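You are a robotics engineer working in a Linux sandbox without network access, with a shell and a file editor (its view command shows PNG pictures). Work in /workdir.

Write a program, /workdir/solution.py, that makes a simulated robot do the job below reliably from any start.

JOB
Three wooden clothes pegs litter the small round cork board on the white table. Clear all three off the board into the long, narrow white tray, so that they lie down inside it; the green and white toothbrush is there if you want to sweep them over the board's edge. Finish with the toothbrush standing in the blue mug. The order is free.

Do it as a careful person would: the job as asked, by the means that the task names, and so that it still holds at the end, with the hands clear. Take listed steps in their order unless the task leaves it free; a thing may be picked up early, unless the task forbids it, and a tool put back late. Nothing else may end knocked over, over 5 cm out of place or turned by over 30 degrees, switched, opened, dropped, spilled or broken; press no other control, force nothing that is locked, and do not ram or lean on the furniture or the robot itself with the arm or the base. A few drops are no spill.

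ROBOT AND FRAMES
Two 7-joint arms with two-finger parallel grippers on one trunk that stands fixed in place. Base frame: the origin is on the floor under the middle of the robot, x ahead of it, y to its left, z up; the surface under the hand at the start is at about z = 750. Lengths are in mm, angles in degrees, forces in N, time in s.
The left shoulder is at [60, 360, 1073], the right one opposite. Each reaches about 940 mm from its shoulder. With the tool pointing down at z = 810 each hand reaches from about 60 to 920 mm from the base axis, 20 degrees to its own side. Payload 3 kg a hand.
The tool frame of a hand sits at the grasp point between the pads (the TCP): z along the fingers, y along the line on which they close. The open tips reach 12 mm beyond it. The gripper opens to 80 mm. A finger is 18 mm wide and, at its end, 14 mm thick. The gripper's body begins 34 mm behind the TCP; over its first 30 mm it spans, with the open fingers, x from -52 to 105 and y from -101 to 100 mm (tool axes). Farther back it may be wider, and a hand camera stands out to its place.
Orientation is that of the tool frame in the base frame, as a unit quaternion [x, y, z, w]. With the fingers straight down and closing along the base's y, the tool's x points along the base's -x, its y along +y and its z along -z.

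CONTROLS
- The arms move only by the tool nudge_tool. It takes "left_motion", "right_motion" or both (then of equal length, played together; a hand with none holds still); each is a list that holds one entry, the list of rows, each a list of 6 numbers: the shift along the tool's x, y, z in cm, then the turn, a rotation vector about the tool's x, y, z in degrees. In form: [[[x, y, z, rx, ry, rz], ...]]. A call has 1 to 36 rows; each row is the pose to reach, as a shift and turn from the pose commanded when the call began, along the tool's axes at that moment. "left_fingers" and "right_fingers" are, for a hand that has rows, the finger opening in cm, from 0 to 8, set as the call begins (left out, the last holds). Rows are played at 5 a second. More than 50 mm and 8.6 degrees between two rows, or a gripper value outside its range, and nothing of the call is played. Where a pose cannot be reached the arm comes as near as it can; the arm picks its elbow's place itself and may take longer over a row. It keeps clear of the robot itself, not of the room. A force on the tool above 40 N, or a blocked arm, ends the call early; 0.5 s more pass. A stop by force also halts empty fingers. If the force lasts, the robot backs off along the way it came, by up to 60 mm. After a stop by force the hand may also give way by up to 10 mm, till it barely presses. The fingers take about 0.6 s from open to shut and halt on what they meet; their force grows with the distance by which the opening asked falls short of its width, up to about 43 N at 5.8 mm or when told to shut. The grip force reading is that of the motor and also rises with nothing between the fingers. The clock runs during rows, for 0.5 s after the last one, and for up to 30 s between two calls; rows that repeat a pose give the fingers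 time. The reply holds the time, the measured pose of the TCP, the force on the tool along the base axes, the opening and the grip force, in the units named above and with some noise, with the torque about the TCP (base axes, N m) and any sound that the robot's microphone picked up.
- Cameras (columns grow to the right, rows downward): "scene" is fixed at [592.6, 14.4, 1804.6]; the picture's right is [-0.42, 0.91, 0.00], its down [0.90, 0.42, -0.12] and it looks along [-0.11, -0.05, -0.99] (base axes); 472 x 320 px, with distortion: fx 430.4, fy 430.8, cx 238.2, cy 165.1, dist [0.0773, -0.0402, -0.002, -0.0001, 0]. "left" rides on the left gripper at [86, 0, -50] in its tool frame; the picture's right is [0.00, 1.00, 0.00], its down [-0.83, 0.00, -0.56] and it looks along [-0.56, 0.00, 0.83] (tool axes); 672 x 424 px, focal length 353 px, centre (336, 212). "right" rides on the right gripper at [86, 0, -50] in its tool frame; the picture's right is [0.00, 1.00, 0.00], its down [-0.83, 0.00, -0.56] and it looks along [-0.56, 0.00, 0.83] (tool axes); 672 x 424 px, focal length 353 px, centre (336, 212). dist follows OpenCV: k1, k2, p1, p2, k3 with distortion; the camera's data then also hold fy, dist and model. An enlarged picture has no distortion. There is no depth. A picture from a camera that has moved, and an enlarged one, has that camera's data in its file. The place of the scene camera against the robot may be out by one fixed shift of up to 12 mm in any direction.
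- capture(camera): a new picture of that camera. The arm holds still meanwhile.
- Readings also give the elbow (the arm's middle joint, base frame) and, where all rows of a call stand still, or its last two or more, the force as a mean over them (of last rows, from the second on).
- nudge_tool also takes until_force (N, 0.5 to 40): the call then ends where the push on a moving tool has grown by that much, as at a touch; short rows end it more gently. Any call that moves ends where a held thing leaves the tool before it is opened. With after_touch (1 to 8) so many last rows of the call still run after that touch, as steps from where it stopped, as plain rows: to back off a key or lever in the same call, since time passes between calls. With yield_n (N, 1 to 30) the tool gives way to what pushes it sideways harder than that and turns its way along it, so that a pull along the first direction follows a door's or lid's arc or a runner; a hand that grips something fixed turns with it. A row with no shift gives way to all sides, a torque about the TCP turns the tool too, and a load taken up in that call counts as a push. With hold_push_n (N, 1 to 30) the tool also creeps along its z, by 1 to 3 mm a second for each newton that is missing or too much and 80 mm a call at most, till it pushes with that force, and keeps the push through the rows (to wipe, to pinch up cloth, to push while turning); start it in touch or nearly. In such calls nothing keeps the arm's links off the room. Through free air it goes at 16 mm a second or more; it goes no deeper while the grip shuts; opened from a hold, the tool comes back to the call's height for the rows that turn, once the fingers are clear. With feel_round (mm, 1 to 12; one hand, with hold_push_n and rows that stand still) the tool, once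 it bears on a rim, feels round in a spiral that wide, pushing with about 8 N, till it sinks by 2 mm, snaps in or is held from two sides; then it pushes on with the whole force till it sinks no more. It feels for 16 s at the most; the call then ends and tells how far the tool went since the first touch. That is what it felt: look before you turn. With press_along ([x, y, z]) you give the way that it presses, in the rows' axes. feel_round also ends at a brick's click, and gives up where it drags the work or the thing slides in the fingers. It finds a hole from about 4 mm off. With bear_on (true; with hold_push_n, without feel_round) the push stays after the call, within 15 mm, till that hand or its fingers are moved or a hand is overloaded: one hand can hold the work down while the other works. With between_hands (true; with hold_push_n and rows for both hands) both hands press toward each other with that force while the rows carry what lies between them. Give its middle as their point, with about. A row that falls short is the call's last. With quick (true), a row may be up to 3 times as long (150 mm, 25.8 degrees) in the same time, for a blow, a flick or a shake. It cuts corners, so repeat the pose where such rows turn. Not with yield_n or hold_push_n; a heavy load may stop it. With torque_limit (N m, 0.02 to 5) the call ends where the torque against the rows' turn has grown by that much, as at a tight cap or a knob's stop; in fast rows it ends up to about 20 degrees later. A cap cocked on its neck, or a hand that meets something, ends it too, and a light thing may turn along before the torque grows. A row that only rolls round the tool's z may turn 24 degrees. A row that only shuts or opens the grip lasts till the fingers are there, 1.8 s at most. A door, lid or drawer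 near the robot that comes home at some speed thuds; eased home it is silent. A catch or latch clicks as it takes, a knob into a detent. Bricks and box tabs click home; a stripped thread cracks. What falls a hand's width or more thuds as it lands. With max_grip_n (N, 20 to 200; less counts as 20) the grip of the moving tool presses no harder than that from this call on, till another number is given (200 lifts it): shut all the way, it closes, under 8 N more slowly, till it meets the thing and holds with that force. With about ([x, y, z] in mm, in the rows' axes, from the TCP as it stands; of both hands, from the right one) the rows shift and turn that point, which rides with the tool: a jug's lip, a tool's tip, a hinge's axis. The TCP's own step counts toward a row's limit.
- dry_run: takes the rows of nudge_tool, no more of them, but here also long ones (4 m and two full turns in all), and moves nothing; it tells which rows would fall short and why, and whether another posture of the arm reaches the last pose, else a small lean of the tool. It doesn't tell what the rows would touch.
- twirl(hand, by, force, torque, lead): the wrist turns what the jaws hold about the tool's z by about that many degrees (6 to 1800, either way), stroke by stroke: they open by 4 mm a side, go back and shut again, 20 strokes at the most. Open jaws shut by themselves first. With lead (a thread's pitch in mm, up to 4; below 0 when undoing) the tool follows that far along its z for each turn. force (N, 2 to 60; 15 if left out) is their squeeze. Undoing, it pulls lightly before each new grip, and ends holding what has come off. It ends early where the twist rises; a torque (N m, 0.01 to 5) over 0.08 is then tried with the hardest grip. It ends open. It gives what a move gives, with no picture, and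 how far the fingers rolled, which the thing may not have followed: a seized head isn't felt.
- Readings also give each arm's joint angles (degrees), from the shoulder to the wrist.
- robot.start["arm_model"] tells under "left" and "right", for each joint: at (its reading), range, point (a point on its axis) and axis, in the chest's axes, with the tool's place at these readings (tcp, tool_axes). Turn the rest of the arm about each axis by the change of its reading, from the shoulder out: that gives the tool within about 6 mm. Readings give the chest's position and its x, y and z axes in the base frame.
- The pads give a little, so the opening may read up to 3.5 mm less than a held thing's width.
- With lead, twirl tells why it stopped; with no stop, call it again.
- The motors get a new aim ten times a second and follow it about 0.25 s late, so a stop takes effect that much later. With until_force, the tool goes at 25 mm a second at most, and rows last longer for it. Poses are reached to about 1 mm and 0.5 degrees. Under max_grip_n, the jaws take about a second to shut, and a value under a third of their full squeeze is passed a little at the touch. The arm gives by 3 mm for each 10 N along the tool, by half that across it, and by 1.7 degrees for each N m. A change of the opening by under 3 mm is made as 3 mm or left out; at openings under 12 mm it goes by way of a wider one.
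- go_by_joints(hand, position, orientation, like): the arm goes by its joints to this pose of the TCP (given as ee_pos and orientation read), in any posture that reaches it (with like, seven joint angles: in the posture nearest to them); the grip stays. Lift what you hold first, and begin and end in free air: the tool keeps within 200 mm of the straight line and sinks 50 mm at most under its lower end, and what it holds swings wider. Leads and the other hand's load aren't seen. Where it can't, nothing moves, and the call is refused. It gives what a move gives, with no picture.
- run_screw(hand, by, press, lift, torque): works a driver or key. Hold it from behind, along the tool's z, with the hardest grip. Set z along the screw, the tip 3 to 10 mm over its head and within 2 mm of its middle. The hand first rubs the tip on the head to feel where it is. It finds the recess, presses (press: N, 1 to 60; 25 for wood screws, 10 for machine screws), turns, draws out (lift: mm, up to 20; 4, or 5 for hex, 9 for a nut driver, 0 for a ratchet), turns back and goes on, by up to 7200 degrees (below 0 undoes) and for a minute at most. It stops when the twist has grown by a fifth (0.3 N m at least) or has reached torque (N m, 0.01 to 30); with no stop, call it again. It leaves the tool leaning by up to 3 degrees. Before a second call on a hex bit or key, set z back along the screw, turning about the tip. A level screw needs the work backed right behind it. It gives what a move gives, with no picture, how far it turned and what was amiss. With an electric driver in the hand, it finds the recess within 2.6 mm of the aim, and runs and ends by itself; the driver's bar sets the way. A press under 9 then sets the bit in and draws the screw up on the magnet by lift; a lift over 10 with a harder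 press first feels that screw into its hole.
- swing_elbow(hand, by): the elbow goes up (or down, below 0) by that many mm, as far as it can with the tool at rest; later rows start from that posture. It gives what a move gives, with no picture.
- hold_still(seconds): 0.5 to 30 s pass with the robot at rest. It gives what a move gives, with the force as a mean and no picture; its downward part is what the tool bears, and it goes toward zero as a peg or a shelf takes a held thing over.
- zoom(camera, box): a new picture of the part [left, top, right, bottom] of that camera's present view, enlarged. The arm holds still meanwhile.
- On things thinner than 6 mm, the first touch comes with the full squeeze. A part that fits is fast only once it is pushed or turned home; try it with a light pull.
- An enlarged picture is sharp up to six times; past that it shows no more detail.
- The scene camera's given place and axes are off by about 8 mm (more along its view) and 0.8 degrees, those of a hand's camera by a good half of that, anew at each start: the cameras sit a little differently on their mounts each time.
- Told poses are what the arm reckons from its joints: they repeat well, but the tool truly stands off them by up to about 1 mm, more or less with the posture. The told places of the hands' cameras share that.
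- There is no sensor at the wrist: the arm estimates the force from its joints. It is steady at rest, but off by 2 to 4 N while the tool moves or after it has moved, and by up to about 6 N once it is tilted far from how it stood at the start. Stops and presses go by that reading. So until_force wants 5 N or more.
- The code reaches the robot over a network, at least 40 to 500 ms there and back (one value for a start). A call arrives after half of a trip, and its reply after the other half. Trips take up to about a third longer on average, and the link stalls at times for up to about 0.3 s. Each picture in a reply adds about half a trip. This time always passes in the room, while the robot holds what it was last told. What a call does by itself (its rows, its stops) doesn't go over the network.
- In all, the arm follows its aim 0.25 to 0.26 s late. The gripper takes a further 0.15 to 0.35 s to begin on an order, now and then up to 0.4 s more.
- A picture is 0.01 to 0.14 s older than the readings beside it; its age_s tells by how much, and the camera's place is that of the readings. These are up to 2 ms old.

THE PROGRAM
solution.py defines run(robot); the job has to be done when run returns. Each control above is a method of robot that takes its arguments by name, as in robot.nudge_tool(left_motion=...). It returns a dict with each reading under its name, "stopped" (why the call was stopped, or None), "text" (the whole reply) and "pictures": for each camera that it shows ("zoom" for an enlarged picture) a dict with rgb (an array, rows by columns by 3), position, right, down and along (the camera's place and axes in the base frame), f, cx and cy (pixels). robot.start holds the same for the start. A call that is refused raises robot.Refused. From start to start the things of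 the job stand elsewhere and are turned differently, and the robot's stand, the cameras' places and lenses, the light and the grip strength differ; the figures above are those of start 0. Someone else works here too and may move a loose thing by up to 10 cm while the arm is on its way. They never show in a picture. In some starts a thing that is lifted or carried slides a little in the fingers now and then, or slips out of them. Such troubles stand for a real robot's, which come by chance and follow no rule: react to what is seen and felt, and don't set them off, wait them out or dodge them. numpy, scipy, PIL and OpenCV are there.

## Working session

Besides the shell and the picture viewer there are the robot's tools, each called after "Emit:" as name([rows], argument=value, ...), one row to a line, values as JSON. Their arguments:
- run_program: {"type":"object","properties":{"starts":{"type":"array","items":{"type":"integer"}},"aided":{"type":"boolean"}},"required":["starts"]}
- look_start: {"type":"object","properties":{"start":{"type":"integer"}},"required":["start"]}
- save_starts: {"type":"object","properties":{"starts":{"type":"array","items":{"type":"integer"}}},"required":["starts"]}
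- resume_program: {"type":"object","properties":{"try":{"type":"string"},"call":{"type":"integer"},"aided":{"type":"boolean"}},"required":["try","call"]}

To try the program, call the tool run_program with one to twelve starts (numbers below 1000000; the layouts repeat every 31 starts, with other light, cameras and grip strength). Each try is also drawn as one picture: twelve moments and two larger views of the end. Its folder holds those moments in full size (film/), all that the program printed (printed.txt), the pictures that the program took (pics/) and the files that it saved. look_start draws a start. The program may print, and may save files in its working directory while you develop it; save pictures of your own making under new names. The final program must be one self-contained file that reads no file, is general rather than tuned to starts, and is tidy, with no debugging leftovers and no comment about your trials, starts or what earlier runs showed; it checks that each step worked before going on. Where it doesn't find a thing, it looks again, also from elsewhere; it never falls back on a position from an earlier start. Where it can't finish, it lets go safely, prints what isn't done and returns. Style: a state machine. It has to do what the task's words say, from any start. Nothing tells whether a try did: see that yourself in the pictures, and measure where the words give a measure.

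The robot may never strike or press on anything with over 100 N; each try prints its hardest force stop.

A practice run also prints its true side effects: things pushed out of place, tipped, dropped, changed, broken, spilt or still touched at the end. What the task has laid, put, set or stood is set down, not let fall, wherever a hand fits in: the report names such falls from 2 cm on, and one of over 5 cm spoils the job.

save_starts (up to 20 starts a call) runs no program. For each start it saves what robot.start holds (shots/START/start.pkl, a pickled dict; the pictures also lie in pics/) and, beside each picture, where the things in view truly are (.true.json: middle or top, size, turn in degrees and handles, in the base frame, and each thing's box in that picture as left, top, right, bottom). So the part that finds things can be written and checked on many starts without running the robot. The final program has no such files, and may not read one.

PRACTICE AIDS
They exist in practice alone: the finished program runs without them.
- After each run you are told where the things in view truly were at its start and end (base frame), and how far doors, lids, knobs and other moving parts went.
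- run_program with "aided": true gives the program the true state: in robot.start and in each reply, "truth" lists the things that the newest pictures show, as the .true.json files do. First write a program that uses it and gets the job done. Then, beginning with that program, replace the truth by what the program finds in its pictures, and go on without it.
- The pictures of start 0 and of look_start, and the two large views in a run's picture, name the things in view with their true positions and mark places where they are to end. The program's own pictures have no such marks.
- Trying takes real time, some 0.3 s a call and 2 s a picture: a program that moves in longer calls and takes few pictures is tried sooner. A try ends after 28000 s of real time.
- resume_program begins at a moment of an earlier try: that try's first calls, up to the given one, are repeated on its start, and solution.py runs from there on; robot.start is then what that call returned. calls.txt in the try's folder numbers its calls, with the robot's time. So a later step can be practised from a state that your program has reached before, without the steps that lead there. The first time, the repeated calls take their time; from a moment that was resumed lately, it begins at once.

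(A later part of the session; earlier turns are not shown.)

```bash
cd /workdir && sed -n 1,420p src/c_vision.py
```

```text
# ---------------------------------------------------------------- fitting shapes to pictures

def climb(score, start, strides):
    """The parameters near start at which score is highest."""
    best = np.array(start, float)
    for scale in (1.0, 0.3):
        simplex = best + np.r_[np.zeros((1, len(best))), np.diag(strides) * scale]
        options = dict(initial_simplex=simplex, maxfev=40 * len(best), xatol=0.1, fatol=np.inf)
        best = minimize(lambda p: -score(p), best, method='Nelder-Mead', options=options).x
    return best


def sheet(half_x, half_y, cell):
    """A two-way array of points on the plane z = 0, about the origin."""
    xs, ys = (cell * np.arange(-round(half / cell), round(half / cell) + 1) for half in (half_x, half_y))
    return grid(xs, ys, [0]).reshape(len(xs), len(ys), 3)


def ring(radius, z=0.0, count=24):
    return radius * heading(np.arange(count) * 360 / count) + [0, 0, z]


def merged(maps):
    """The mean of these maps where they are known, and zero where none is."""
    return np.nansum(maps, 0) / np.maximum(np.isfinite(maps).sum(0), 1)


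def table_map(views, colour, z, cell=4.0):
    """Points all over the table at the level z, and how much of that colour the views show there."""
    points = sheet(400, 720, cell) + [620, 0, z]
    return points, merged([view.at(colour, points) for view in views])


def peaks(scores, apart, count):
    """The indices of the highest local maxima of a map that are above zero."""
    found = np.argwhere((scores == ndimage.maximum_filter(scores, apart)) & (scores > 1e-3))
    kept = []
    for index in found[np.argsort(-scores[tuple(found.T)])]:
        if len(kept) < count and all(np.abs(index - other).max() > apart / 2 for other in kept):
            kept.append(index)
    return [tuple(index) for index in kept]


def blobs(views, colour, z, radius, count):
    """The places on the level z that look most like a patch of that colour and radius."""
    points, amount = table_map(views, colour, z)
    spread = radius / 4 / 1.5
    scores = ndimage.gaussian_filter(amount, spread) - ndimage.gaussian_filter(amount, 2 * spread)
    return [points[index] for index in peaks(scores, int(radius / 2) | 1, count)]


class BrightLines:
    """A map of the thin bright lines on one level, such as the rims of white and clear things."""
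    CELL = 1.5

    def __init__(self, views, middle, half_x, half_y):
        self.points = sheet(half_x, half_y, self.CELL) + middle
        whites = (view.at('white', self.points) for view in views)
        lines = merged([np.clip(white - cv2.GaussianBlur(white, (7, 7), 1.6), -0.05, 0.05) for white in whites])
        self.lines = ndimage.gaussian_filter(lines, 0.8).astype(np.float32)

    def match(self, outline):
        """The mean brightness along this outline where it is highest, and the x and y of its origin there."""
        cells = np.rint(outline[:, :2] / self.CELL).astype(int)
        reach = np.abs(cells).max()
        stencil = np.zeros((2 * reach + 1,) * 2, np.float32)
        np.add.at(stencil, tuple(cells.T + reach), 1 / len(cells))
        scores = cv2.matchTemplate(self.lines, stencil, cv2.TM_CCORR)
        row, column = np.unravel_index(scores.argmax(), scores.shape)
        return scores.max(), *self.points[row + reach, column + reach, :2]


class Silhouette:
    """Fits a shape to one colour in some views.

    A shape is a list of (points, value): convex parts that are painted in (1) or cut out (0).
    Things of the colour hidden_by may cover it."""

    def __init__(self, views, colour, hidden_by):
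        self.views = views
        self.known = [np.nan_to_num(1 - getattr(view, hidden_by)) for view in views]
        self.votes = [np.nan_to_num(2 * getattr(view, colour) - 1) * known for view, known in zip(views, self.known)]

    def painted(self, shape, border=0):
        """For each view that has the shape in sight: its votes, what is known and the shape, cropped alike."""
        for view, votes, known in zip(self.views, self.votes, self.known):
            if (shape[0][0].mean(0) - view.position) @ view.axes[:, 2] < 20:
                continue
            parts = [view.pixels(points) for points, _ in shape]
            corners = np.concatenate(parts)
            left, top = np.maximum(corners.min(0) - border, 0).astype(int)
            right, bottom = np.minimum(corners.max(0) + border + 2, votes.shape[::-1]).astype(int)
            if right > left and bottom > top:
                canvas = np.zeros((bottom - top, right - left), np.uint8)
                for pixels, (_, value) in zip(parts, shape):
                    view.paint(canvas, pixels - [left, top], value)
                yield votes[top:bottom, left:right], known[top:bottom, left:right], canvas

    def score(self, shape):
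        return sum(float((votes * canvas).sum()) for votes, _, canvas in self.painted(shape))

    def fit(self, shape_of, start, strides):
        return climb(lambda parameters: self.score(shape_of(parameters)), start, strides)

    def agreement(self, shape):
        """The overlap of shape and colour over their union, in the two views where it is best."""
        shares = []
        for votes, known, canvas in self.painted(shape, 8):
            colour, around = (votes + known) / 2, cv2.dilate(canvas, np.ones((17, 17))) - canvas
            area = (known * canvas).sum()
            if area > 120:
                shares.append((colour * canvas).sum() / (area + (colour * around).sum()))
        return np.mean(sorted(shares)[-2:]) if shares else 0.0

    def best(self, shape_of, starts, strides, least):
        """The best of the fits from these starts, or None if none agrees well enough."""
        fits = [self.fit(shape_of, start, strides) for start in starts]
        fits = [fit for fit in fits if self.agreement(shape_of(fit)) > least]
        return max(fits, key=lambda fit: self.score(shape_of(fit)), default=None)


# ---------------------------------------------------------------- the board, the tray and the mug

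BOARD_SHAPE = np.r_[ring(BOARD_RADIUS, -1), ring(BOARD_RADIUS, -5)]
MUG_SHAPE = [(np.r_[ring(35, 754), ring(MUG_RADIUS, 844)], 1),
             (grid([38, 62], [-5, 5], [824, 834]), 1), (grid([62, 72], [-5, 5], [785, 824]), 1),
             (grid([38, 62], [-5, 5], [771, 784]), 1), (ring(38.5, MUG_RIM + 1), 0)]


def find_board(views):
    """The middle of the board's top, which is on the tray's rim or on the table; or None."""
    silhouette, found, least = Silhouette(views, 'orange', 'blue'), None, 0.75
    for z in (BOARD_TOP, TABLE + BOARD_TOP - TRAY_RIM):
        starts = [spot[:2] for spot in blobs(views, 'orange', z, BOARD_RADIUS, 1)]
        fit = silhouette.best(lambda p: [(BOARD_SHAPE + [*p, z], 1)], starts, [4, 4], least)
        if fit is not None:
            found = np.r_[fit, z]
            least = silhouette.agreement([(BOARD_SHAPE + found, 1)]) + 0.06
    return found


def tray_outline():
    """Points on the middle of the tray's rim, and the inward direction at each."""
    xs = np.linspace(-104, 104, 53)
    ys = np.linspace(Tray.bow(TRAY_HALF_LENGTH) + 5, TRAY_HALF_WIDTH - 5, 14)
    points = np.r_[grid(xs, [TRAY_HALF_WIDTH]), np.c_[xs, Tray.bow(xs)], grid([-TRAY_HALF_LENGTH, TRAY_HALF_LENGTH], ys)]
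    inward = np.r_[np.full(53, -90), 90 + np.degrees(np.arctan(np.gradient(Tray.bow(xs), xs))), np.repeat([0, 180], 14)]
    return np.c_[points, np.full(len(points), TRAY_RIM)], heading(inward)


def find_tray(views, near):
    """The tray, from the bright line of its rim, within a tray's length of near; or None."""
    points, inward = tray_outline()
    lines = (points + np.array([0, 3.5, -3.5])[:, None, None] * inward)

    def score(parameters):
        at, ridges = Tray(*parameters).points(lines), []
        for view in views:
            rim, inside, outside = view.at('white', at)
            ridges.append(np.clip(rim - inside, -0.15, 0.15) + np.clip(rim - outside, -0.15, 0.15))
        return merged(ridges).mean() / 0.3

    bright = BrightLines(views, [*near[:2], TRAY_RIM], 290, 290)
    options = np.array([(*bright.match(Tray(0, 0, yaw).points(points)), yaw) for yaw in np.arange(0, 360, 2.0)])
    best = max((climb(score, options[i, 1:], [2, 2, 1.5]) for i, in peaks(options[:, 0], 9, 5)), key=score, default=None)
    DBG.append(score(best))
    return Tray(*best) if best is not None and score(best) > 0.2 else None


def mug_shape(parameters):
    frame = Bar([*parameters[:2], 0], parameters[2])
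    return [(frame.points(points), value) for points, value in MUG_SHAPE]


def find_mug(views, guess=None):
    """The mug, wherever it is, or else only close to a guess; or None."""
    silhouette = Silhouette(views, 'blue', 'green')
    if guess is not None:
        starts = [[*guess.centre[:2], guess.handle_yaw]]
    else:
        starts = [max(([*spot[:2] + shift[:2], yaw] for shift in ring(15, count=4) for yaw in range(0, 360, 30)),
                      key=lambda start: silhouette.score(mug_shape(start)))
                  for spot in blobs(views, 'blue', 795, MUG_RADIUS, 2)]
    for _ in range(2):
        fit = silhouette.best(mug_shape, starts, [8, 8, 15], 0.3)
        if fit is None:
            return None
        starts = [max(([*fit[:2], fit[2] + turn] for turn in range(0, 360, 15)),
                      key=lambda start: silhouette.score(mug_shape(start)))]
    return Mug(np.r_[fit[:2], 0], fit[2]) if silhouette.agreement(mug_shape(fit)) > 0.5 else None


# ---------------------------------------------------------------- the pegs

PEG_FACE = sheet(39, 8, 1.0)


def peg_patterns():
    """How wood-coloured a peg's top is with its spring up, and with a wooden back up."""
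    fine = sheet(39, 8, 0.25)
    x, y = fine[..., 0], fine[..., 1]
    spring_up = np.where((np.abs(x) < 36) & (np.abs(y) < 6.2), 0.0, -0.6)
    spring_up[np.abs(y) < np.interp(x, [-36, -8, 7, 11.3, 15.5], [4.6, 0.5, 0.3, 2.5, 0.3])] = -0.6
    spring_up[(np.abs(x - 7) < 8) & (np.abs(y - 2.3 - 0.28 * x) < 0.6)] = -1.2
    spring_up[np.hypot(x + 1.8, y) < 2.8] = -1.4
    back_up = np.where((np.abs(x) < 36) & (np.abs(y) < 5), 0.0, -0.6)
    back_up[(np.abs(x - 15) < 0.6) & (np.abs(y) < 5)] = -1.2
    return [ndimage.gaussian_filter(p, 3)[::4, ::4].astype(np.float32) for p in (spring_up, back_up)]


class Peg(Bar):
    """A peg that lies with its spring up (side 0) or with a wooden back up (side 1)."""
    PATTERNS, TOPS = peg_patterns(), (PEG_SIZE[2] / 2, PEG_SIZE[1] / 2)

    def __init__(self, side, centre, yaw, rise=0.0):
        super().__init__(centre, yaw, rise)
        self.side = side

    def likeness(self, views):
        """How much the views show this peg: its pattern, in wood that is smooth unlike the cork."""
        points, pattern, scores = self.points(PEG_FACE + [0, 0, self.TOPS[self.side]]), self.PATTERNS[self.side], []
        for view in views:
            wood, light = view.at('wood', points), view.at('light', points)
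            seen = np.isfinite(wood)
            if seen.mean() > 0.6:
                a, b = wood[seen] - wood[seen].mean(), pattern[seen] - pattern[seen].mean()
                plain = seen[2:] & seen[:-2] & (pattern[2:] > -0.1) & (pattern[:-2] > -0.1)
                roughness = np.abs(light[2:] - light[:-2])[plain].mean()
                DBG2.append((a @ b / np.sqrt((a @ a) * (b @ b) + 1e-6),roughness, np.nanmean(view.at('orange',points)[pattern>-0.1])))
                scores.append(a @ b / np.sqrt((a @ a) * (b @ b) + 1e-6) - 2 * roughness)
        return np.mean(scores) if scores else -1.0

    def slid(self, views, z):
        """The peg slid and turned, at the height z, to where it fits the views best."""
        def peg_of(p):
            return Peg(self.side, [*p[:2], z], p[2], self.rise)
        return peg_of(climb(lambda p: peg_of(p).likeness(views), [*self.centre[:2], self.yaw], [1.5, 1.5, 2]))

    def fitted(self, views, room):
        """The peg where it fits the views best, set flat on what is under it unless it clearly leans."""
        def peg_of(p):
            return Peg(self.side, p[:3], *p[3:])
        peg = peg_of(climb(lambda p: peg_of(p).likeness(views), [*self.centre, self.yaw, 0], [1.5, 1.5, 3, 2, 6]))
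        self.raw = peg
        z = room.level_under(peg.centre) + self.TOPS[self.side]
        if peg.centre[2] - z > 3 or (abs(peg.rise) > 9 and peg.centre[2] > z):
            return peg
        return Peg(self.side, peg.centre, peg.yaw).slid(views, z)

    def covered(self, views, others):
        """The share of its top that these other pegs already account for."""
        shares = []
        for view in views:
            own, *rest = (view.pixels(peg.points([[-36, -6, 5], [36, -6, 5], [36, 6, 5], [-36, 6, 5]])).astype(np.float32)
                          for peg in (self, *others))
            shares.append(sum(cv2.intersectConvexConvex(own, top)[0] for top in rest) / (cv2.contourArea(own) + 1))
        return np.mean(shares)


def peg_sightings(view):
    """Where one view may show pegs: (the pixel of the middle of its top, yaw, side up)."""
    _, _, boxes, _ = cv2.connectedComponentsWithStats((view.orange > 0.5).astype(np.uint8))
    found = []
    for left, top, width, height, area in boxes[1:]:
        corners = view.on_level(grid([left, left + width], [top, top + height]), TRAY_RIM)
        middle = corners.mean(0)
        reach = np.linalg.norm(corners - middle, axis=1).max()
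        if area < 150 or not 20 < reach < 200:
            continue
        patch = sheet(reach + 20, reach + 20, 1.0)
        for yaw in np.arange(0, 180, 4.0):
            points = Bar(middle, yaw).points(patch)
            wood = np.nan_to_num(view.at('wood', points), nan=np.nanmin(view.wood))
            wooden = cv2.blur(np.nan_to_num(view.at('orange', points)), (9, 61))[39:-39, 8:-8] > 0.6
            for side, turn in product((0, 1), (0, 180)) if wooden.any() else ():
                match = cv2.matchTemplate(wood, np.rot90(Peg.PATTERNS[side], turn // 90), cv2.TM_CCOEFF_NORMED)
                found += [(match[i, j], view.pixels(points[i + 39, j + 8]), yaw + turn, side)
                          for i, j in peaks(match * wooden * (match > 0.3), 9, 3)]
    return [sighting[1:] for sighting in sorted(found, key=lambda s: -s[0])[:60]]


def find_pegs(views, room):
    """The pegs that these views show, flat or leaning."""
    options = []
    for view in views:
        for pixel, yaw, side in peg_sightings(view):
            on_ray = [Peg(side, view.on_level(pixel, z) - [0, 0, Peg.TOPS[side]], yaw) for z in range(760, 800, 3)]
            options.append(max(((peg.likeness(views), peg) for peg in on_ray), key=lambda o: o[0]))
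    pegs, tries = [], 0
    for _, peg in sorted(options, key=lambda o: -o[0]):
        if len(pegs) < PEG_COUNT and tries < 12 and peg.covered(views, pegs) < 0.35:
            first = peg
            peg, tries = peg.fitted(views, room), tries + 1
            if peg.covered(views, pegs) < 0.35: DBG.append((peg, first.raw))
            if peg.likeness(views) > 0.35 and peg.covered(views, pegs) < 0.35:
                pegs.append(peg)
    return pegs


def refit_peg(view, peg):
    """The peg, corrected by one closer view, or None if it is no longer there."""
    seen = peg.slid([view], peg.centre[2])
    still = np.linalg.norm(seen.centre - peg.centre) < 5 and abs(seen.yaw - peg.yaw) < 6
    if not still or seen.likeness([view]) < 0.25:
        return None
    return Peg(peg.side, (seen.centre + peg.centre) / 2, (seen.yaw + peg.yaw) / 2, peg.rise)


# ---------------------------------------------------------------- the toothbrush

# The green band of the handle, in the brush's frame, whose x runs from the handle to the head.
BAND = np.concatenate([ring(1, count=12)[:, [2, 0, 1]] * [1, half_width, half_height] + [x, 0, 0]
                       for x, half_width, half_height in ((-69.5, 6.6, 4.4), (-45, 7, 4.5), (-25, 6.7, 4.4), (0, 5.1, 3.7))])
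BAND_MIDDLE = -35.0


def band_shape(brush):
    return [(brush.points(BAND), 1)]


def brush_at(band_middle, yaw, rise=0.0):
    return Bar(Bar(band_middle, yaw, rise).points([-BAND_MIDDLE, 0, 0]), yaw, rise)


def band_sightings(views, room):
    """Where the band may be: green streaks, at the heights that all views bear out best."""
    heights, found = grid(*[np.arange(BRUSH_AXIS, 930, 6)] * 2), []
    for view in views:
        count, labels, boxes, middles = cv2.connectedComponentsWithStats((view.green > 0.5).astype(np.uint8))
        for label in np.flatnonzero(boxes[1:, 4] > 60) + 1:
            spread = np.argwhere(labels == label)[:, ::-1] - middles[label]
            along = np.linalg.eigh(spread.T @ spread)[1][:, 1]
            a, b = (view.on_level(middles[label] + along * end(spread @ along), z[:, None])
                    for end, z in zip((min, max), heights.T))
            line = np.linspace(a, b, 9, axis=1)[:, 1:-1]
            length = np.linalg.norm(b - a, axis=1)
            score = sum(np.nan_to_num(other.at('green', line) - 0.3).mean(1) for other in views)
            score -= (heights.mean(1) - TABLE) / 1000 + np.abs(length - 70) / np.where(length > 70, 20, 150)
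            i = score.argmax()
            middle, direction = (a[i] + b[i]) / 2, (b[i] - a[i]) / length[i]
            if distance_to(room.bystanders, np.r_[middle, 0]) > 0:
                found.append((score[i], middle, bearing(direction), np.degrees(np.arcsin(direction[2]))))
    kept = []
    for _, *sighting in sorted(found, key=lambda s: -s[0]):
        if len(kept) < 3 and all(np.linalg.norm(sighting[0] - other[0]) > 25 for other in kept):
            kept.append(sighting)
    return kept


def neck_contrast(views, brush):
    """From -1 to 1: how much brighter than its surroundings the place of the neck is."""
    axis, ridges = brush.points(grid(np.linspace(32, 64, 12), [0], [0])), []
    for view in views:
        aside = np.cross(brush.axes[:, 0], brush.centre - view.position)
        lines = axis + np.array([0, 6.5, -6.5])[:, None, None] * aside / np.linalg.norm(aside)
        neck, one_side, other_side = view.at('light', lines)
        ridges.append(np.clip((neck - np.maximum(one_side, other_side)) / 0.12, -1, 1))
    return merged(ridges).mean()


def could_rest(room, brush):
    """Whether the brush lies on the table, or else has something to lean on."""
    axis = brush.points(grid(np.linspace(-BRUSH_HALF_LENGTH, BRUSH_HALF_LENGTH, 20), [0], [0]))
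    if brush.rise == 0:
        return True
    supports = [solid for solid in room.solids(brush=False) if solid.top > TABLE]
    return axis[:, 2].min() > TABLE - 15 and distance_to(supports, np.c_[axis, np.full(20, 12)]).min() < 0


def find_brush(views, room):
    """The toothbrush, lying, leaning or standing; or None."""
    silhouette, options = Silhouette(views, 'green', 'blue'), []
    starts = band_sightings(views, room)
    if room.brush is not None:
        starts.append((room.brush.points([BAND_MIDDLE, 0, 0]), room.brush.yaw, room.brush.rise))
    for (middle, yaw, rise), flip in product(starts, (1, -1)):
        start = [*middle, yaw + 90 * (1 - flip), rise * flip]
        fit = silhouette.fit(lambda p: band_shape(brush_at(p[:3], *p[3:])), start, [5, 5, 5, 4, 6])
        options.append((brush_at(fit[:3], *fit[3:]), 0.0))
        fit = silhouette.fit(lambda p: band_shape(brush_at([*p[:2], BRUSH_AXIS], p[2])), [*middle[:2], start[3]], [5, 5, 4])
        options.append((brush_at([*fit[:2], BRUSH_AXIS], fit[2]), 0.1))
    best, best_merit = None, 0.0
    for brush, bonus in options:
        agreement = silhouette.agreement(band_shape(brush))
        merit = agreement + 0.3 * neck_contrast(views, brush) + bonus
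        DBG.append((round(agreement,2), round(neck_contrast(views, brush),2), np.round([*brush.centre, brush.yaw, brush.rise])))
        if agreement > 0.5 and merit > best_merit and could_rest(room, brush):
            best, best_merit = brush, merit
    return best


def brush_in_room(held, pose):
    along = tool_axes(pose) @ held.axes[:, 0]
    return Bar(placed(held.centre[None], pose)[0], bearing(along), np.degrees(np.arcsin(along[2])))


def refit_held(view, pose, held):
    """The brush in the tool's frame as the hand's own view shows it, slid or swung; or None."""
    gripped = held.own(np.array([0.0, 0.0, 6.0]))[0]

    def held_of(parameters):
        slide, sink, swing = parameters
        about = Bar(held.points([gripped, 0, sink]), held.yaw, held.rise + swing)
        return Bar(about.points([slide - gripped, 0, 0]), about.yaw, about.rise)

    fit = Silhouette([view], 'green', 'blue').best(lambda p: band_shape(brush_in_room(held_of(p), pose)),
                                                   [[0, 0, swing] for swing in (0, 25, -25)], [5, 2, 5], 0.7)
    return None if fit is None else held_of(fit)


# ---------------------------------------------------------------- what else stands on the table

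# The spray bottle's green collar, its white head, and its green trigger and nozzle.
SPRAYER_SHAPE = [(np.r_[ring(16, 955), ring(16, 972)] + [3, 0, 0], 1), (grid([-36, 55], [-13, 13], [988, 1018]), 0),
                 (np.r_[grid([-42, -36], [-6, 6], [952]), grid([-44, -28], [-6, 6], [992])], 1),
                 (grid([-55, -39], [-9, 9], [998, 1018]), 1)]
JUG_RADIUS, JUG_RIM = 58.0, 894.0
```

```bash
cd /workdir && sed -n 420,460p src/c_vision.py; cat src/d_plan.py
```

```text
def find_sprayer(views):
    def shape(parameters):
        frame = Bar([*parameters[:2], 0], parameters[2])
        return [(frame.points(points), value) for points, value in SPRAYER_SHAPE]

    silhouette = Silhouette(views, 'green', 'blue')
    starts = [max(([*(nozzle + 47 * heading(yaw))[:2], yaw] for yaw in range(0, 360, 10)),
                  key=lambda start: silhouette.score(shape(start)))
              for nozzle in blobs(views, 'green', 1008, 12, 8)]
    starts = sorted(starts, key=lambda start: -silhouette.score(shape(start)))[:2]
    fit = silhouette.best(shape, starts, [4, 4, 10], 0.4)
    return None if fit is None else [Solid(*fit, 30, 4, 33, 0, 1028)]


def find_jug(views):
    brightness, x, y = BrightLines(views, [600, 0, JUG_RIM], 350, 720).match(ring(JUG_RADIUS, count=180))
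    DBG.append(brightness)
    return [Solid(x, y, 0, 0, 0, JUG_RADIUS + 16, 0, JUG_RIM + 9)] if brightness > 0.002 else None


def find_dispenser(views):
    """The water dispenser and its taps, from the red and the blue tap."""
    for hot, cold in product(blobs(views, 'red', 948, 20, 2), blobs(views, 'blue', 948, 20, 8)):
        if abs(np.linalg.norm(hot - cold) - 103) < 12 and abs(bearing(hot - cold) - 90) < 20:
            x, y, _ = (hot + cold) / 2
            return [Solid(x + 155, y, 0, 146, 141, 12, 0, 1145), Solid(x + 5, y, 0, 15, 65, 20, 890, 1040)]
    return None


def table_bounds(views):
    """The x of the table's front edge, and the y at which it meets the wall on the right."""
    points = sheet(250, 450, 2.0) + [420, -400, TABLE]
    lights = [view.at('light', points) for view in views]
    rises = merged([np.clip(light[4:] - light[:-4], -0.3, 0.3) for light in lights])
    front = points[2:-2, 0, 0][rises[:, 200:].mean(1).argmax()]
    grooves = merged([np.clip(light[:, 10:] + light[:, :-10] - 2 * light[:, 5:-5], -0.3, 0.3) for light in lights])
    wall = points[0, 5:-5, 1][grooves[points[:, 0, 0] > front].mean(0).argmax()]
    return front, wall


# ---------------------------------------------------------------- choosing grasps and places

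# How a peg is held: the tool's place and axes in the peg's frame, the opening before the grasp,
# the width gripped, and how far the fingers slide along the peg from beyond its end.
Hold = namedtuple('Hold', 'at axes opening width slide cost')
PegPlan = namedtuple('PegPlan', 'peg hold hover entry grasp lifted over down fall')
BrushPlan = namedtuple('BrushPlan', 'opening hover grasp lifted')
StandPlan = namedtuple('StandPlan', 'above down back')
RELEASE_GAP, BRUSH_RELEASE = 6.0, 26.0


def lowest_point(axes, opening):
    return (finger_points(opening) @ axes[2]).min()


def pinch_point(pitch):
    """The middle of the part of the pads that meets a thin, lying thing."""
    return np.array([-np.clip(pitch / 5, -6, 6), 0.0, 9.0])


def awkwardness(arm, pose):
    roll = abs(pose[3] - arm.easy_yaw(pose))
    return (roll / 90) ** 2 + max(roll - 140, 0) / 2


def peg_holds():
    """All ways to hold a peg: by its two ends, across it, or across one end coming from beyond it."""
    ways = [(90, 0, WIDE_OPEN, PEG_SIZE[0], 0, 0.0)]
    ways += [(0, at, 20.0, PEG_SIZE[1], 0, 8 + abs(at) / 30) for at in (0, -12, 12, -24, 24, -33, 33)]
    ways += [(0, at, 20.0, PEG_SIZE[1], np.sign(at) * 17, 14.0) for at in (-33, 33)]
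    for (yaw, at, opening, width, slide, cost), flip, pitch in product(ways, (0, 180), (0, 15, -15, 28)):
        axes = turned(yaw + flip, pitch) @ DOWN
        position = [at, 0, 0] - axes @ pinch_point(pitch)
        position[2] = 2 - PEG_SIZE[2] / 2 - lowest_point(axes, opening)
        yield Hold(position, axes, opening, width, slide, cost + abs(pitch) / 6)


def peg_grasp(arm, relief, peg, hold):
    """The poses at which the fingers come down and shut, or None if they would find no room."""
    grasp = arm.unwound(pose_of(peg.points(hold.at), peg.axes @ hold.axes))
    entry = grasp + np.r_[hold.slide * peg.axes[:, 0], 0, 0, 0]
    fingers = finger_points(hold.opening)
    lift = 1 + max(relief.lift(placed(fingers, entry)),
                   relief.lift(placed(np.r_[fingers, finger_points(hold.width)], grasp), pegs=not hold.slide))
    if lift > 3 or max(abs(grasp[4]), abs(grasp[5])) > 50:
        return None
    return entry + UP * max(lift, 0), grasp + UP * max(lift, 0)


def peg_places(room, relief, hold):
    """Where a peg so held can be laid flat in the tray, the best first: (tool pose, fall, cost)."""
    tray = room.tray
    x, y, skew, flip = grid(np.arange(-66, 67, 4), np.arange(-24, 25), (0, -2, 2, -4, 4, -8, 8, -15, 15), (0, 180)).T
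    spots = np.c_[tray.points(np.c_[x, y, np.full(len(x), TRAY_FLOOR + PEG_SIZE[2] / 2)]), tray.yaw + skew + flip]
    cost = 0.4 * (24 - y) + 0.2 * np.abs(skew) + 0.03 * np.abs(x)

    def at_spots(points):
        return points @ np.swapaxes(turned(spots[:, 3]), 1, 2) + spots[:, None, :3]

    underside = at_spots(grid(np.linspace(-36, 36, 11), [-6.2, 0, 6.2], [-PEG_SIZE[2] / 2]))
    free = (relief.lift(underside) < 0.5) & (tray.depth(underside).min(1) > 0)
    spots, cost = spots[free], cost[free]
    if not free.any():
        return np.zeros((0, 6)), cost, cost
    fingers = np.r_[finger_points(hold.width), finger_points(hold.width + RELEASE_GAP)] @ hold.axes.T + hold.at
    fall = np.maximum(relief.lift(at_spots(fingers)) + 0.5, 0)
    poses = np.c_[at_spots(hold.at[None])[:, 0], np.tile(pose_of(hold.at, hold.axes)[3:], (len(spots), 1))]
    poses[:, 2] += fall
    poses[:, 3] += spots[:, 3]
    order = [i for i in np.argsort(cost + fall) if fall[i] < 19]
    return poses[order], fall[order], (cost + fall)[order]


def plan_peg(room, arm, pegs):
    """How this arm best takes one of these pegs and lays it in the tray, or None."""
    options = []
    for rank, peg in enumerate(pegs):
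        relief, tray_relief = Relief(room, peg.centre, peg), Relief(room, room.tray.centre, peg)
        for hold in peg_holds():
            poses = peg_grasp(arm, relief, peg, hold)
            if poses and room.clearance(arm, poses[1], Leg(poses[1], hold.opening, True)) > ROOM_TO_WORK:
                cost = hold.cost + 0.1 * rank + awkwardness(arm, poses[1])
                options.append((cost, peg, hold, *poses, tray_relief))
    best, best_cost = None, np.inf
    for cost, peg, hold, entry, grasp, relief in sorted(options, key=lambda o: o[0])[:24]:
        if cost >= best_cost - (best.fall if best and best.fall < 10 else 0) - 1e-6:
            break
        downs, falls, costs = (a[:600] for a in peg_places(room, relief, hold))
        if not len(downs):
            continue
        released = hold.width + RELEASE_GAP
        downs[:, 3] = wrap(downs[:, 3], arm.easy_yaw(downs))
        gaps = room.clearance(arm, downs, Leg(None, released, True))
        usable = np.array([i for i in np.argsort(costs + np.maximum(10 - gaps, 0)) if gaps[i] > ROOM_TO_WORK], int)
        turns = np.abs(downs[usable, 3] - grasp[3])
        for group in (usable[turns < 90], usable[turns >= 90]):
            if not len(group) or cost + falls[group[0]] >= best_cost:
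                continue
            down, fall = downs[group[0]], falls[group[0]]
            height = relief.all.max() + 6 + PEG_SIZE[2] / 2 + hold.at[2]
            over, lifted = down + UP * (height - down[2]), grasp + UP * max(height - grasp[2], 10)
            plan = PegPlan(peg, hold, entry + UP * 55, entry, grasp, lifted, over, down, fall)
            legs = [Leg(plan.hover, hold.opening), Leg(entry, hold.opening, True), Leg(grasp, hold.opening, True),
                    Leg(lifted, hold.width, True), Leg(over, hold.width), Leg(down, released, True)]
            if room.feasible(arm, legs):
                best, best_cost = plan, cost + fall
                break
    return best


def held_brush(brush, pose):
    """The brush in the frame of a tool at this pose."""
    axes = tool_axes(pose)
    along = brush.axes[:, 0] @ axes
    return Bar((brush.centre - pose[:3]) @ axes, bearing(along), np.degrees(np.arcsin(along[2])))


def brush_balls(held):
    return np.c_[held.points(grid(np.linspace(-88, 88, 12), [0], [0])), np.full(12, 7.0)]


def brush_grasps(room, arm, brush, ways):
    """Grasps of the lying brush that leave the hand room, the best first: (BrushPlan, brush in hand).

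    ways lists (place along the brush, pitch, twist against the brush, shift aside, cost). Shutting
    fingers swing and slide the brush in line with themselves."""
    relief, options = Relief(room, brush.centre), []
    for along, pitch, twist, aside, cost in ways:
        skew = np.radians(wrap(2 * twist) / 2)
        opening = max(2 * (abs(aside) + 9 * abs(np.tan(skew)) + 7 / np.cos(skew) + 9), 40)
        axes = turned(brush.yaw + twist, pitch) @ DOWN
        spot = brush.points([along, 0, 0])
        position = spot + axes @ ([0, aside, 0] - pinch_point(pitch))
        position[2] = max(spot[2] - BRUSH_AXIS, 0) + TABLE + 1 - lowest_point(axes, opening)
        grasp = arm.unwound(pose_of(position, axes))
        if opening > WIDE_OPEN or relief.lift(placed(np.r_[finger_points(opening), finger_points(10)], grasp)) > 0:
            continue
        lined_up = Bar([0, 0, 0], brush.yaw + np.degrees(skew), brush.rise)
        lined_up.centre = spot + aside * axes[:, 1] - along * lined_up.axes[:, 0]
        options.append((cost + awkwardness(arm, grasp), opening, grasp, held_brush(lined_up, grasp)))
    if options:
        gaps = room.clearance(arm, np.array([o[2] for o in options]), Leg(None, 60.0, True))
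        for i in np.argsort([o[0] + max(0, 7 - gap) for o, gap in zip(options, gaps)]):
            _, opening, grasp, held = options[i]
            if gaps[i] > ROOM_TO_WORK:
                yield BrushPlan(opening, grasp + UP * 60, grasp, grasp + UP * 30), held


def pick_legs(plan):
    return [Leg(plan.hover, plan.opening), Leg(plan.grasp, plan.opening, True), Leg(plan.lifted, 10.0, True)]


def stand_plans(room, arm, held):
    """Ways to stand the held brush in the mug, handle down and leaning towards the rim, the best first."""
    foot, options = held.points([-BRUSH_HALF_LENGTH, 0, 0]), []
    for yaw, lean in product(np.arange(0, 360, 15.0), (20, 14, 26)):
        down = np.array([*room.mug.centre[:2], MUG_FLOOR, yaw, lean - held.rise - 90, 0])
        reach = MUG_RADIUS - 12 - (MUG_RIM - MUG_FLOOR) * np.tan(np.radians(lean))
        down[:3] += reach * heading(yaw) - tool_axes(down) @ foot
        down = arm.unwound(down)
        gap = room.clearance(arm, down, Leg(down, BRUSH_RELEASE, True))
        if gap > ROOM_TO_WORK:
            above = down + UP * (MUG_RIM - MUG_FLOOR + 20)
            back = down + np.r_[-70 * tool_axes(down)[:, 2], 0, 0, 0]
            facing = abs(wrap(yaw - bearing(down - np.r_[arm.shoulder, 0, 0, 0])))
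            cost = abs(facing - 55) / 40 + awkwardness(arm, down) + abs(lean - 20) / 6 + max(0, 8 - gap)
            options.append((cost, StandPlan(above, down, back)))
    return [plan for _, plan in sorted(options, key=lambda o: o[0])]


def stand_legs(plan, held):
    return [Leg(plan.above, 10.0, False, brush_balls(held)),
            Leg(plan.down, BRUSH_RELEASE, True), Leg(plan.back, BRUSH_RELEASE, True)]


def plan_stand(room, arm, held, before=()):
    """The best way for this arm to stand the held brush in the mug after these legs, or None."""
    plans = stand_plans(room, arm, held)[:30]
    return next((plan for plan in plans if room.feasible(arm, [*before, *stand_legs(plan, held)])), None)


def plan_brush(room, arm, brush):
    """A grasp by the neck after which this arm can stand the brush in the mug, or None."""
    ways = [(along, pitch, twist, aside, abs(along - 25) / 8 + abs(pitch - 28) / 4 + abs(twist) / 8 + abs(aside) / 5)
            for along, pitch, twist, aside in product((25, 38), (28, 18), (0, -15, 15, -30, 30), (0, -12, 12))]
    tried = set()
    for plan, held in brush_grasps(room, arm, brush, ways):
        kind = tuple(np.round(plan.grasp[3:5]))
        if kind not in tried:
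            tried.add(kind)
            if room.feasible(arm, pick_legs(plan)):
                return (plan, held) if plan_stand(room, arm, held, pick_legs(plan)) else None
    return None


def open_spots(room, away_from=None):
    """Free places for the brush to lie, its handle towards the robot, the best first."""
    solids, spots = room.solids()[1:], []
    for x, y, yaw in product(range(380, 541, 40), range(-240, 241, 40), (0, -30, 30, -60, 60)):
        spot = Bar([x, y, BRUSH_AXIS], yaw)
        around = spot.points(np.r_[grid([-95, -50, 0, 50, 95], [0], [0]), grid([30, 100], [-70, 70], [70]), [[170, 0, 190]]])
        gap = distance_to(solids, np.c_[around, np.zeros(len(around))]).min()
        if gap > 30 and (away_from is None or np.linalg.norm(spot.centre - away_from.centre) > 35
                         or abs(wrap(yaw - away_from.yaw)) > 35):
            spots.append((max(0, 80 - gap) / 8 + abs(yaw) / 25 + np.hypot(x - 440, y) / 60, spot))
    return [spot for _, spot in sorted(spots, key=lambda s: s[0])[:8]]


def plan_lay(room, arm, held, spots, before=()):
    """The pose that lays the held brush down level at one of these spots after these legs, or None."""
    along = held.axes[:, 0]
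    pitch = np.degrees(np.arctan(along[2] / along[0]))
    for spot in spots:
        down = np.array([0, 0, 0, spot.yaw + (180 if along[0] > 0 else 0), pitch, 0.0])
        down[:3] = spot.centre - placed(held.centre[None], down)[0]
        down[2] = max(down[2], TABLE + 1 - lowest_point(tool_axes(down), 40.0))
        down = arm.unwound(down)
        if room.feasible(arm, [*before, Leg(down + UP * 30, 10.0, False, brush_balls(held)), Leg(down, 40.0, True)]):
            return down
    return None


def plan_shift(room, arm, brush):
    """A grasp anywhere on the brush after which this arm can lay it in the open, or None."""
    spots = open_spots(room, brush)
    ways = [(along, pitch, twist + flip, aside, abs(along + 10) / 25 + abs(pitch) / 12 + abs(twist) / 10 + abs(aside) / 6)
            for along, pitch, twist, flip, aside
            in product((-10, 20, -40, 45, -70), (0, 20, -12), (0, -25, 25, -50, 50), (0, 180), (0, -20, 20))]
    tried = set()
    for plan, held in brush_grasps(room, arm, brush, ways):
        kind = tuple(np.round(plan.grasp[3:5]))
        if kind not in tried and len(tried) < 12:
            tried.add(kind)
            if room.feasible(arm, pick_legs(plan)) and plan_lay(room, arm, held, spots, pick_legs(plan)) is not None:
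                return plan, held
    return None
```

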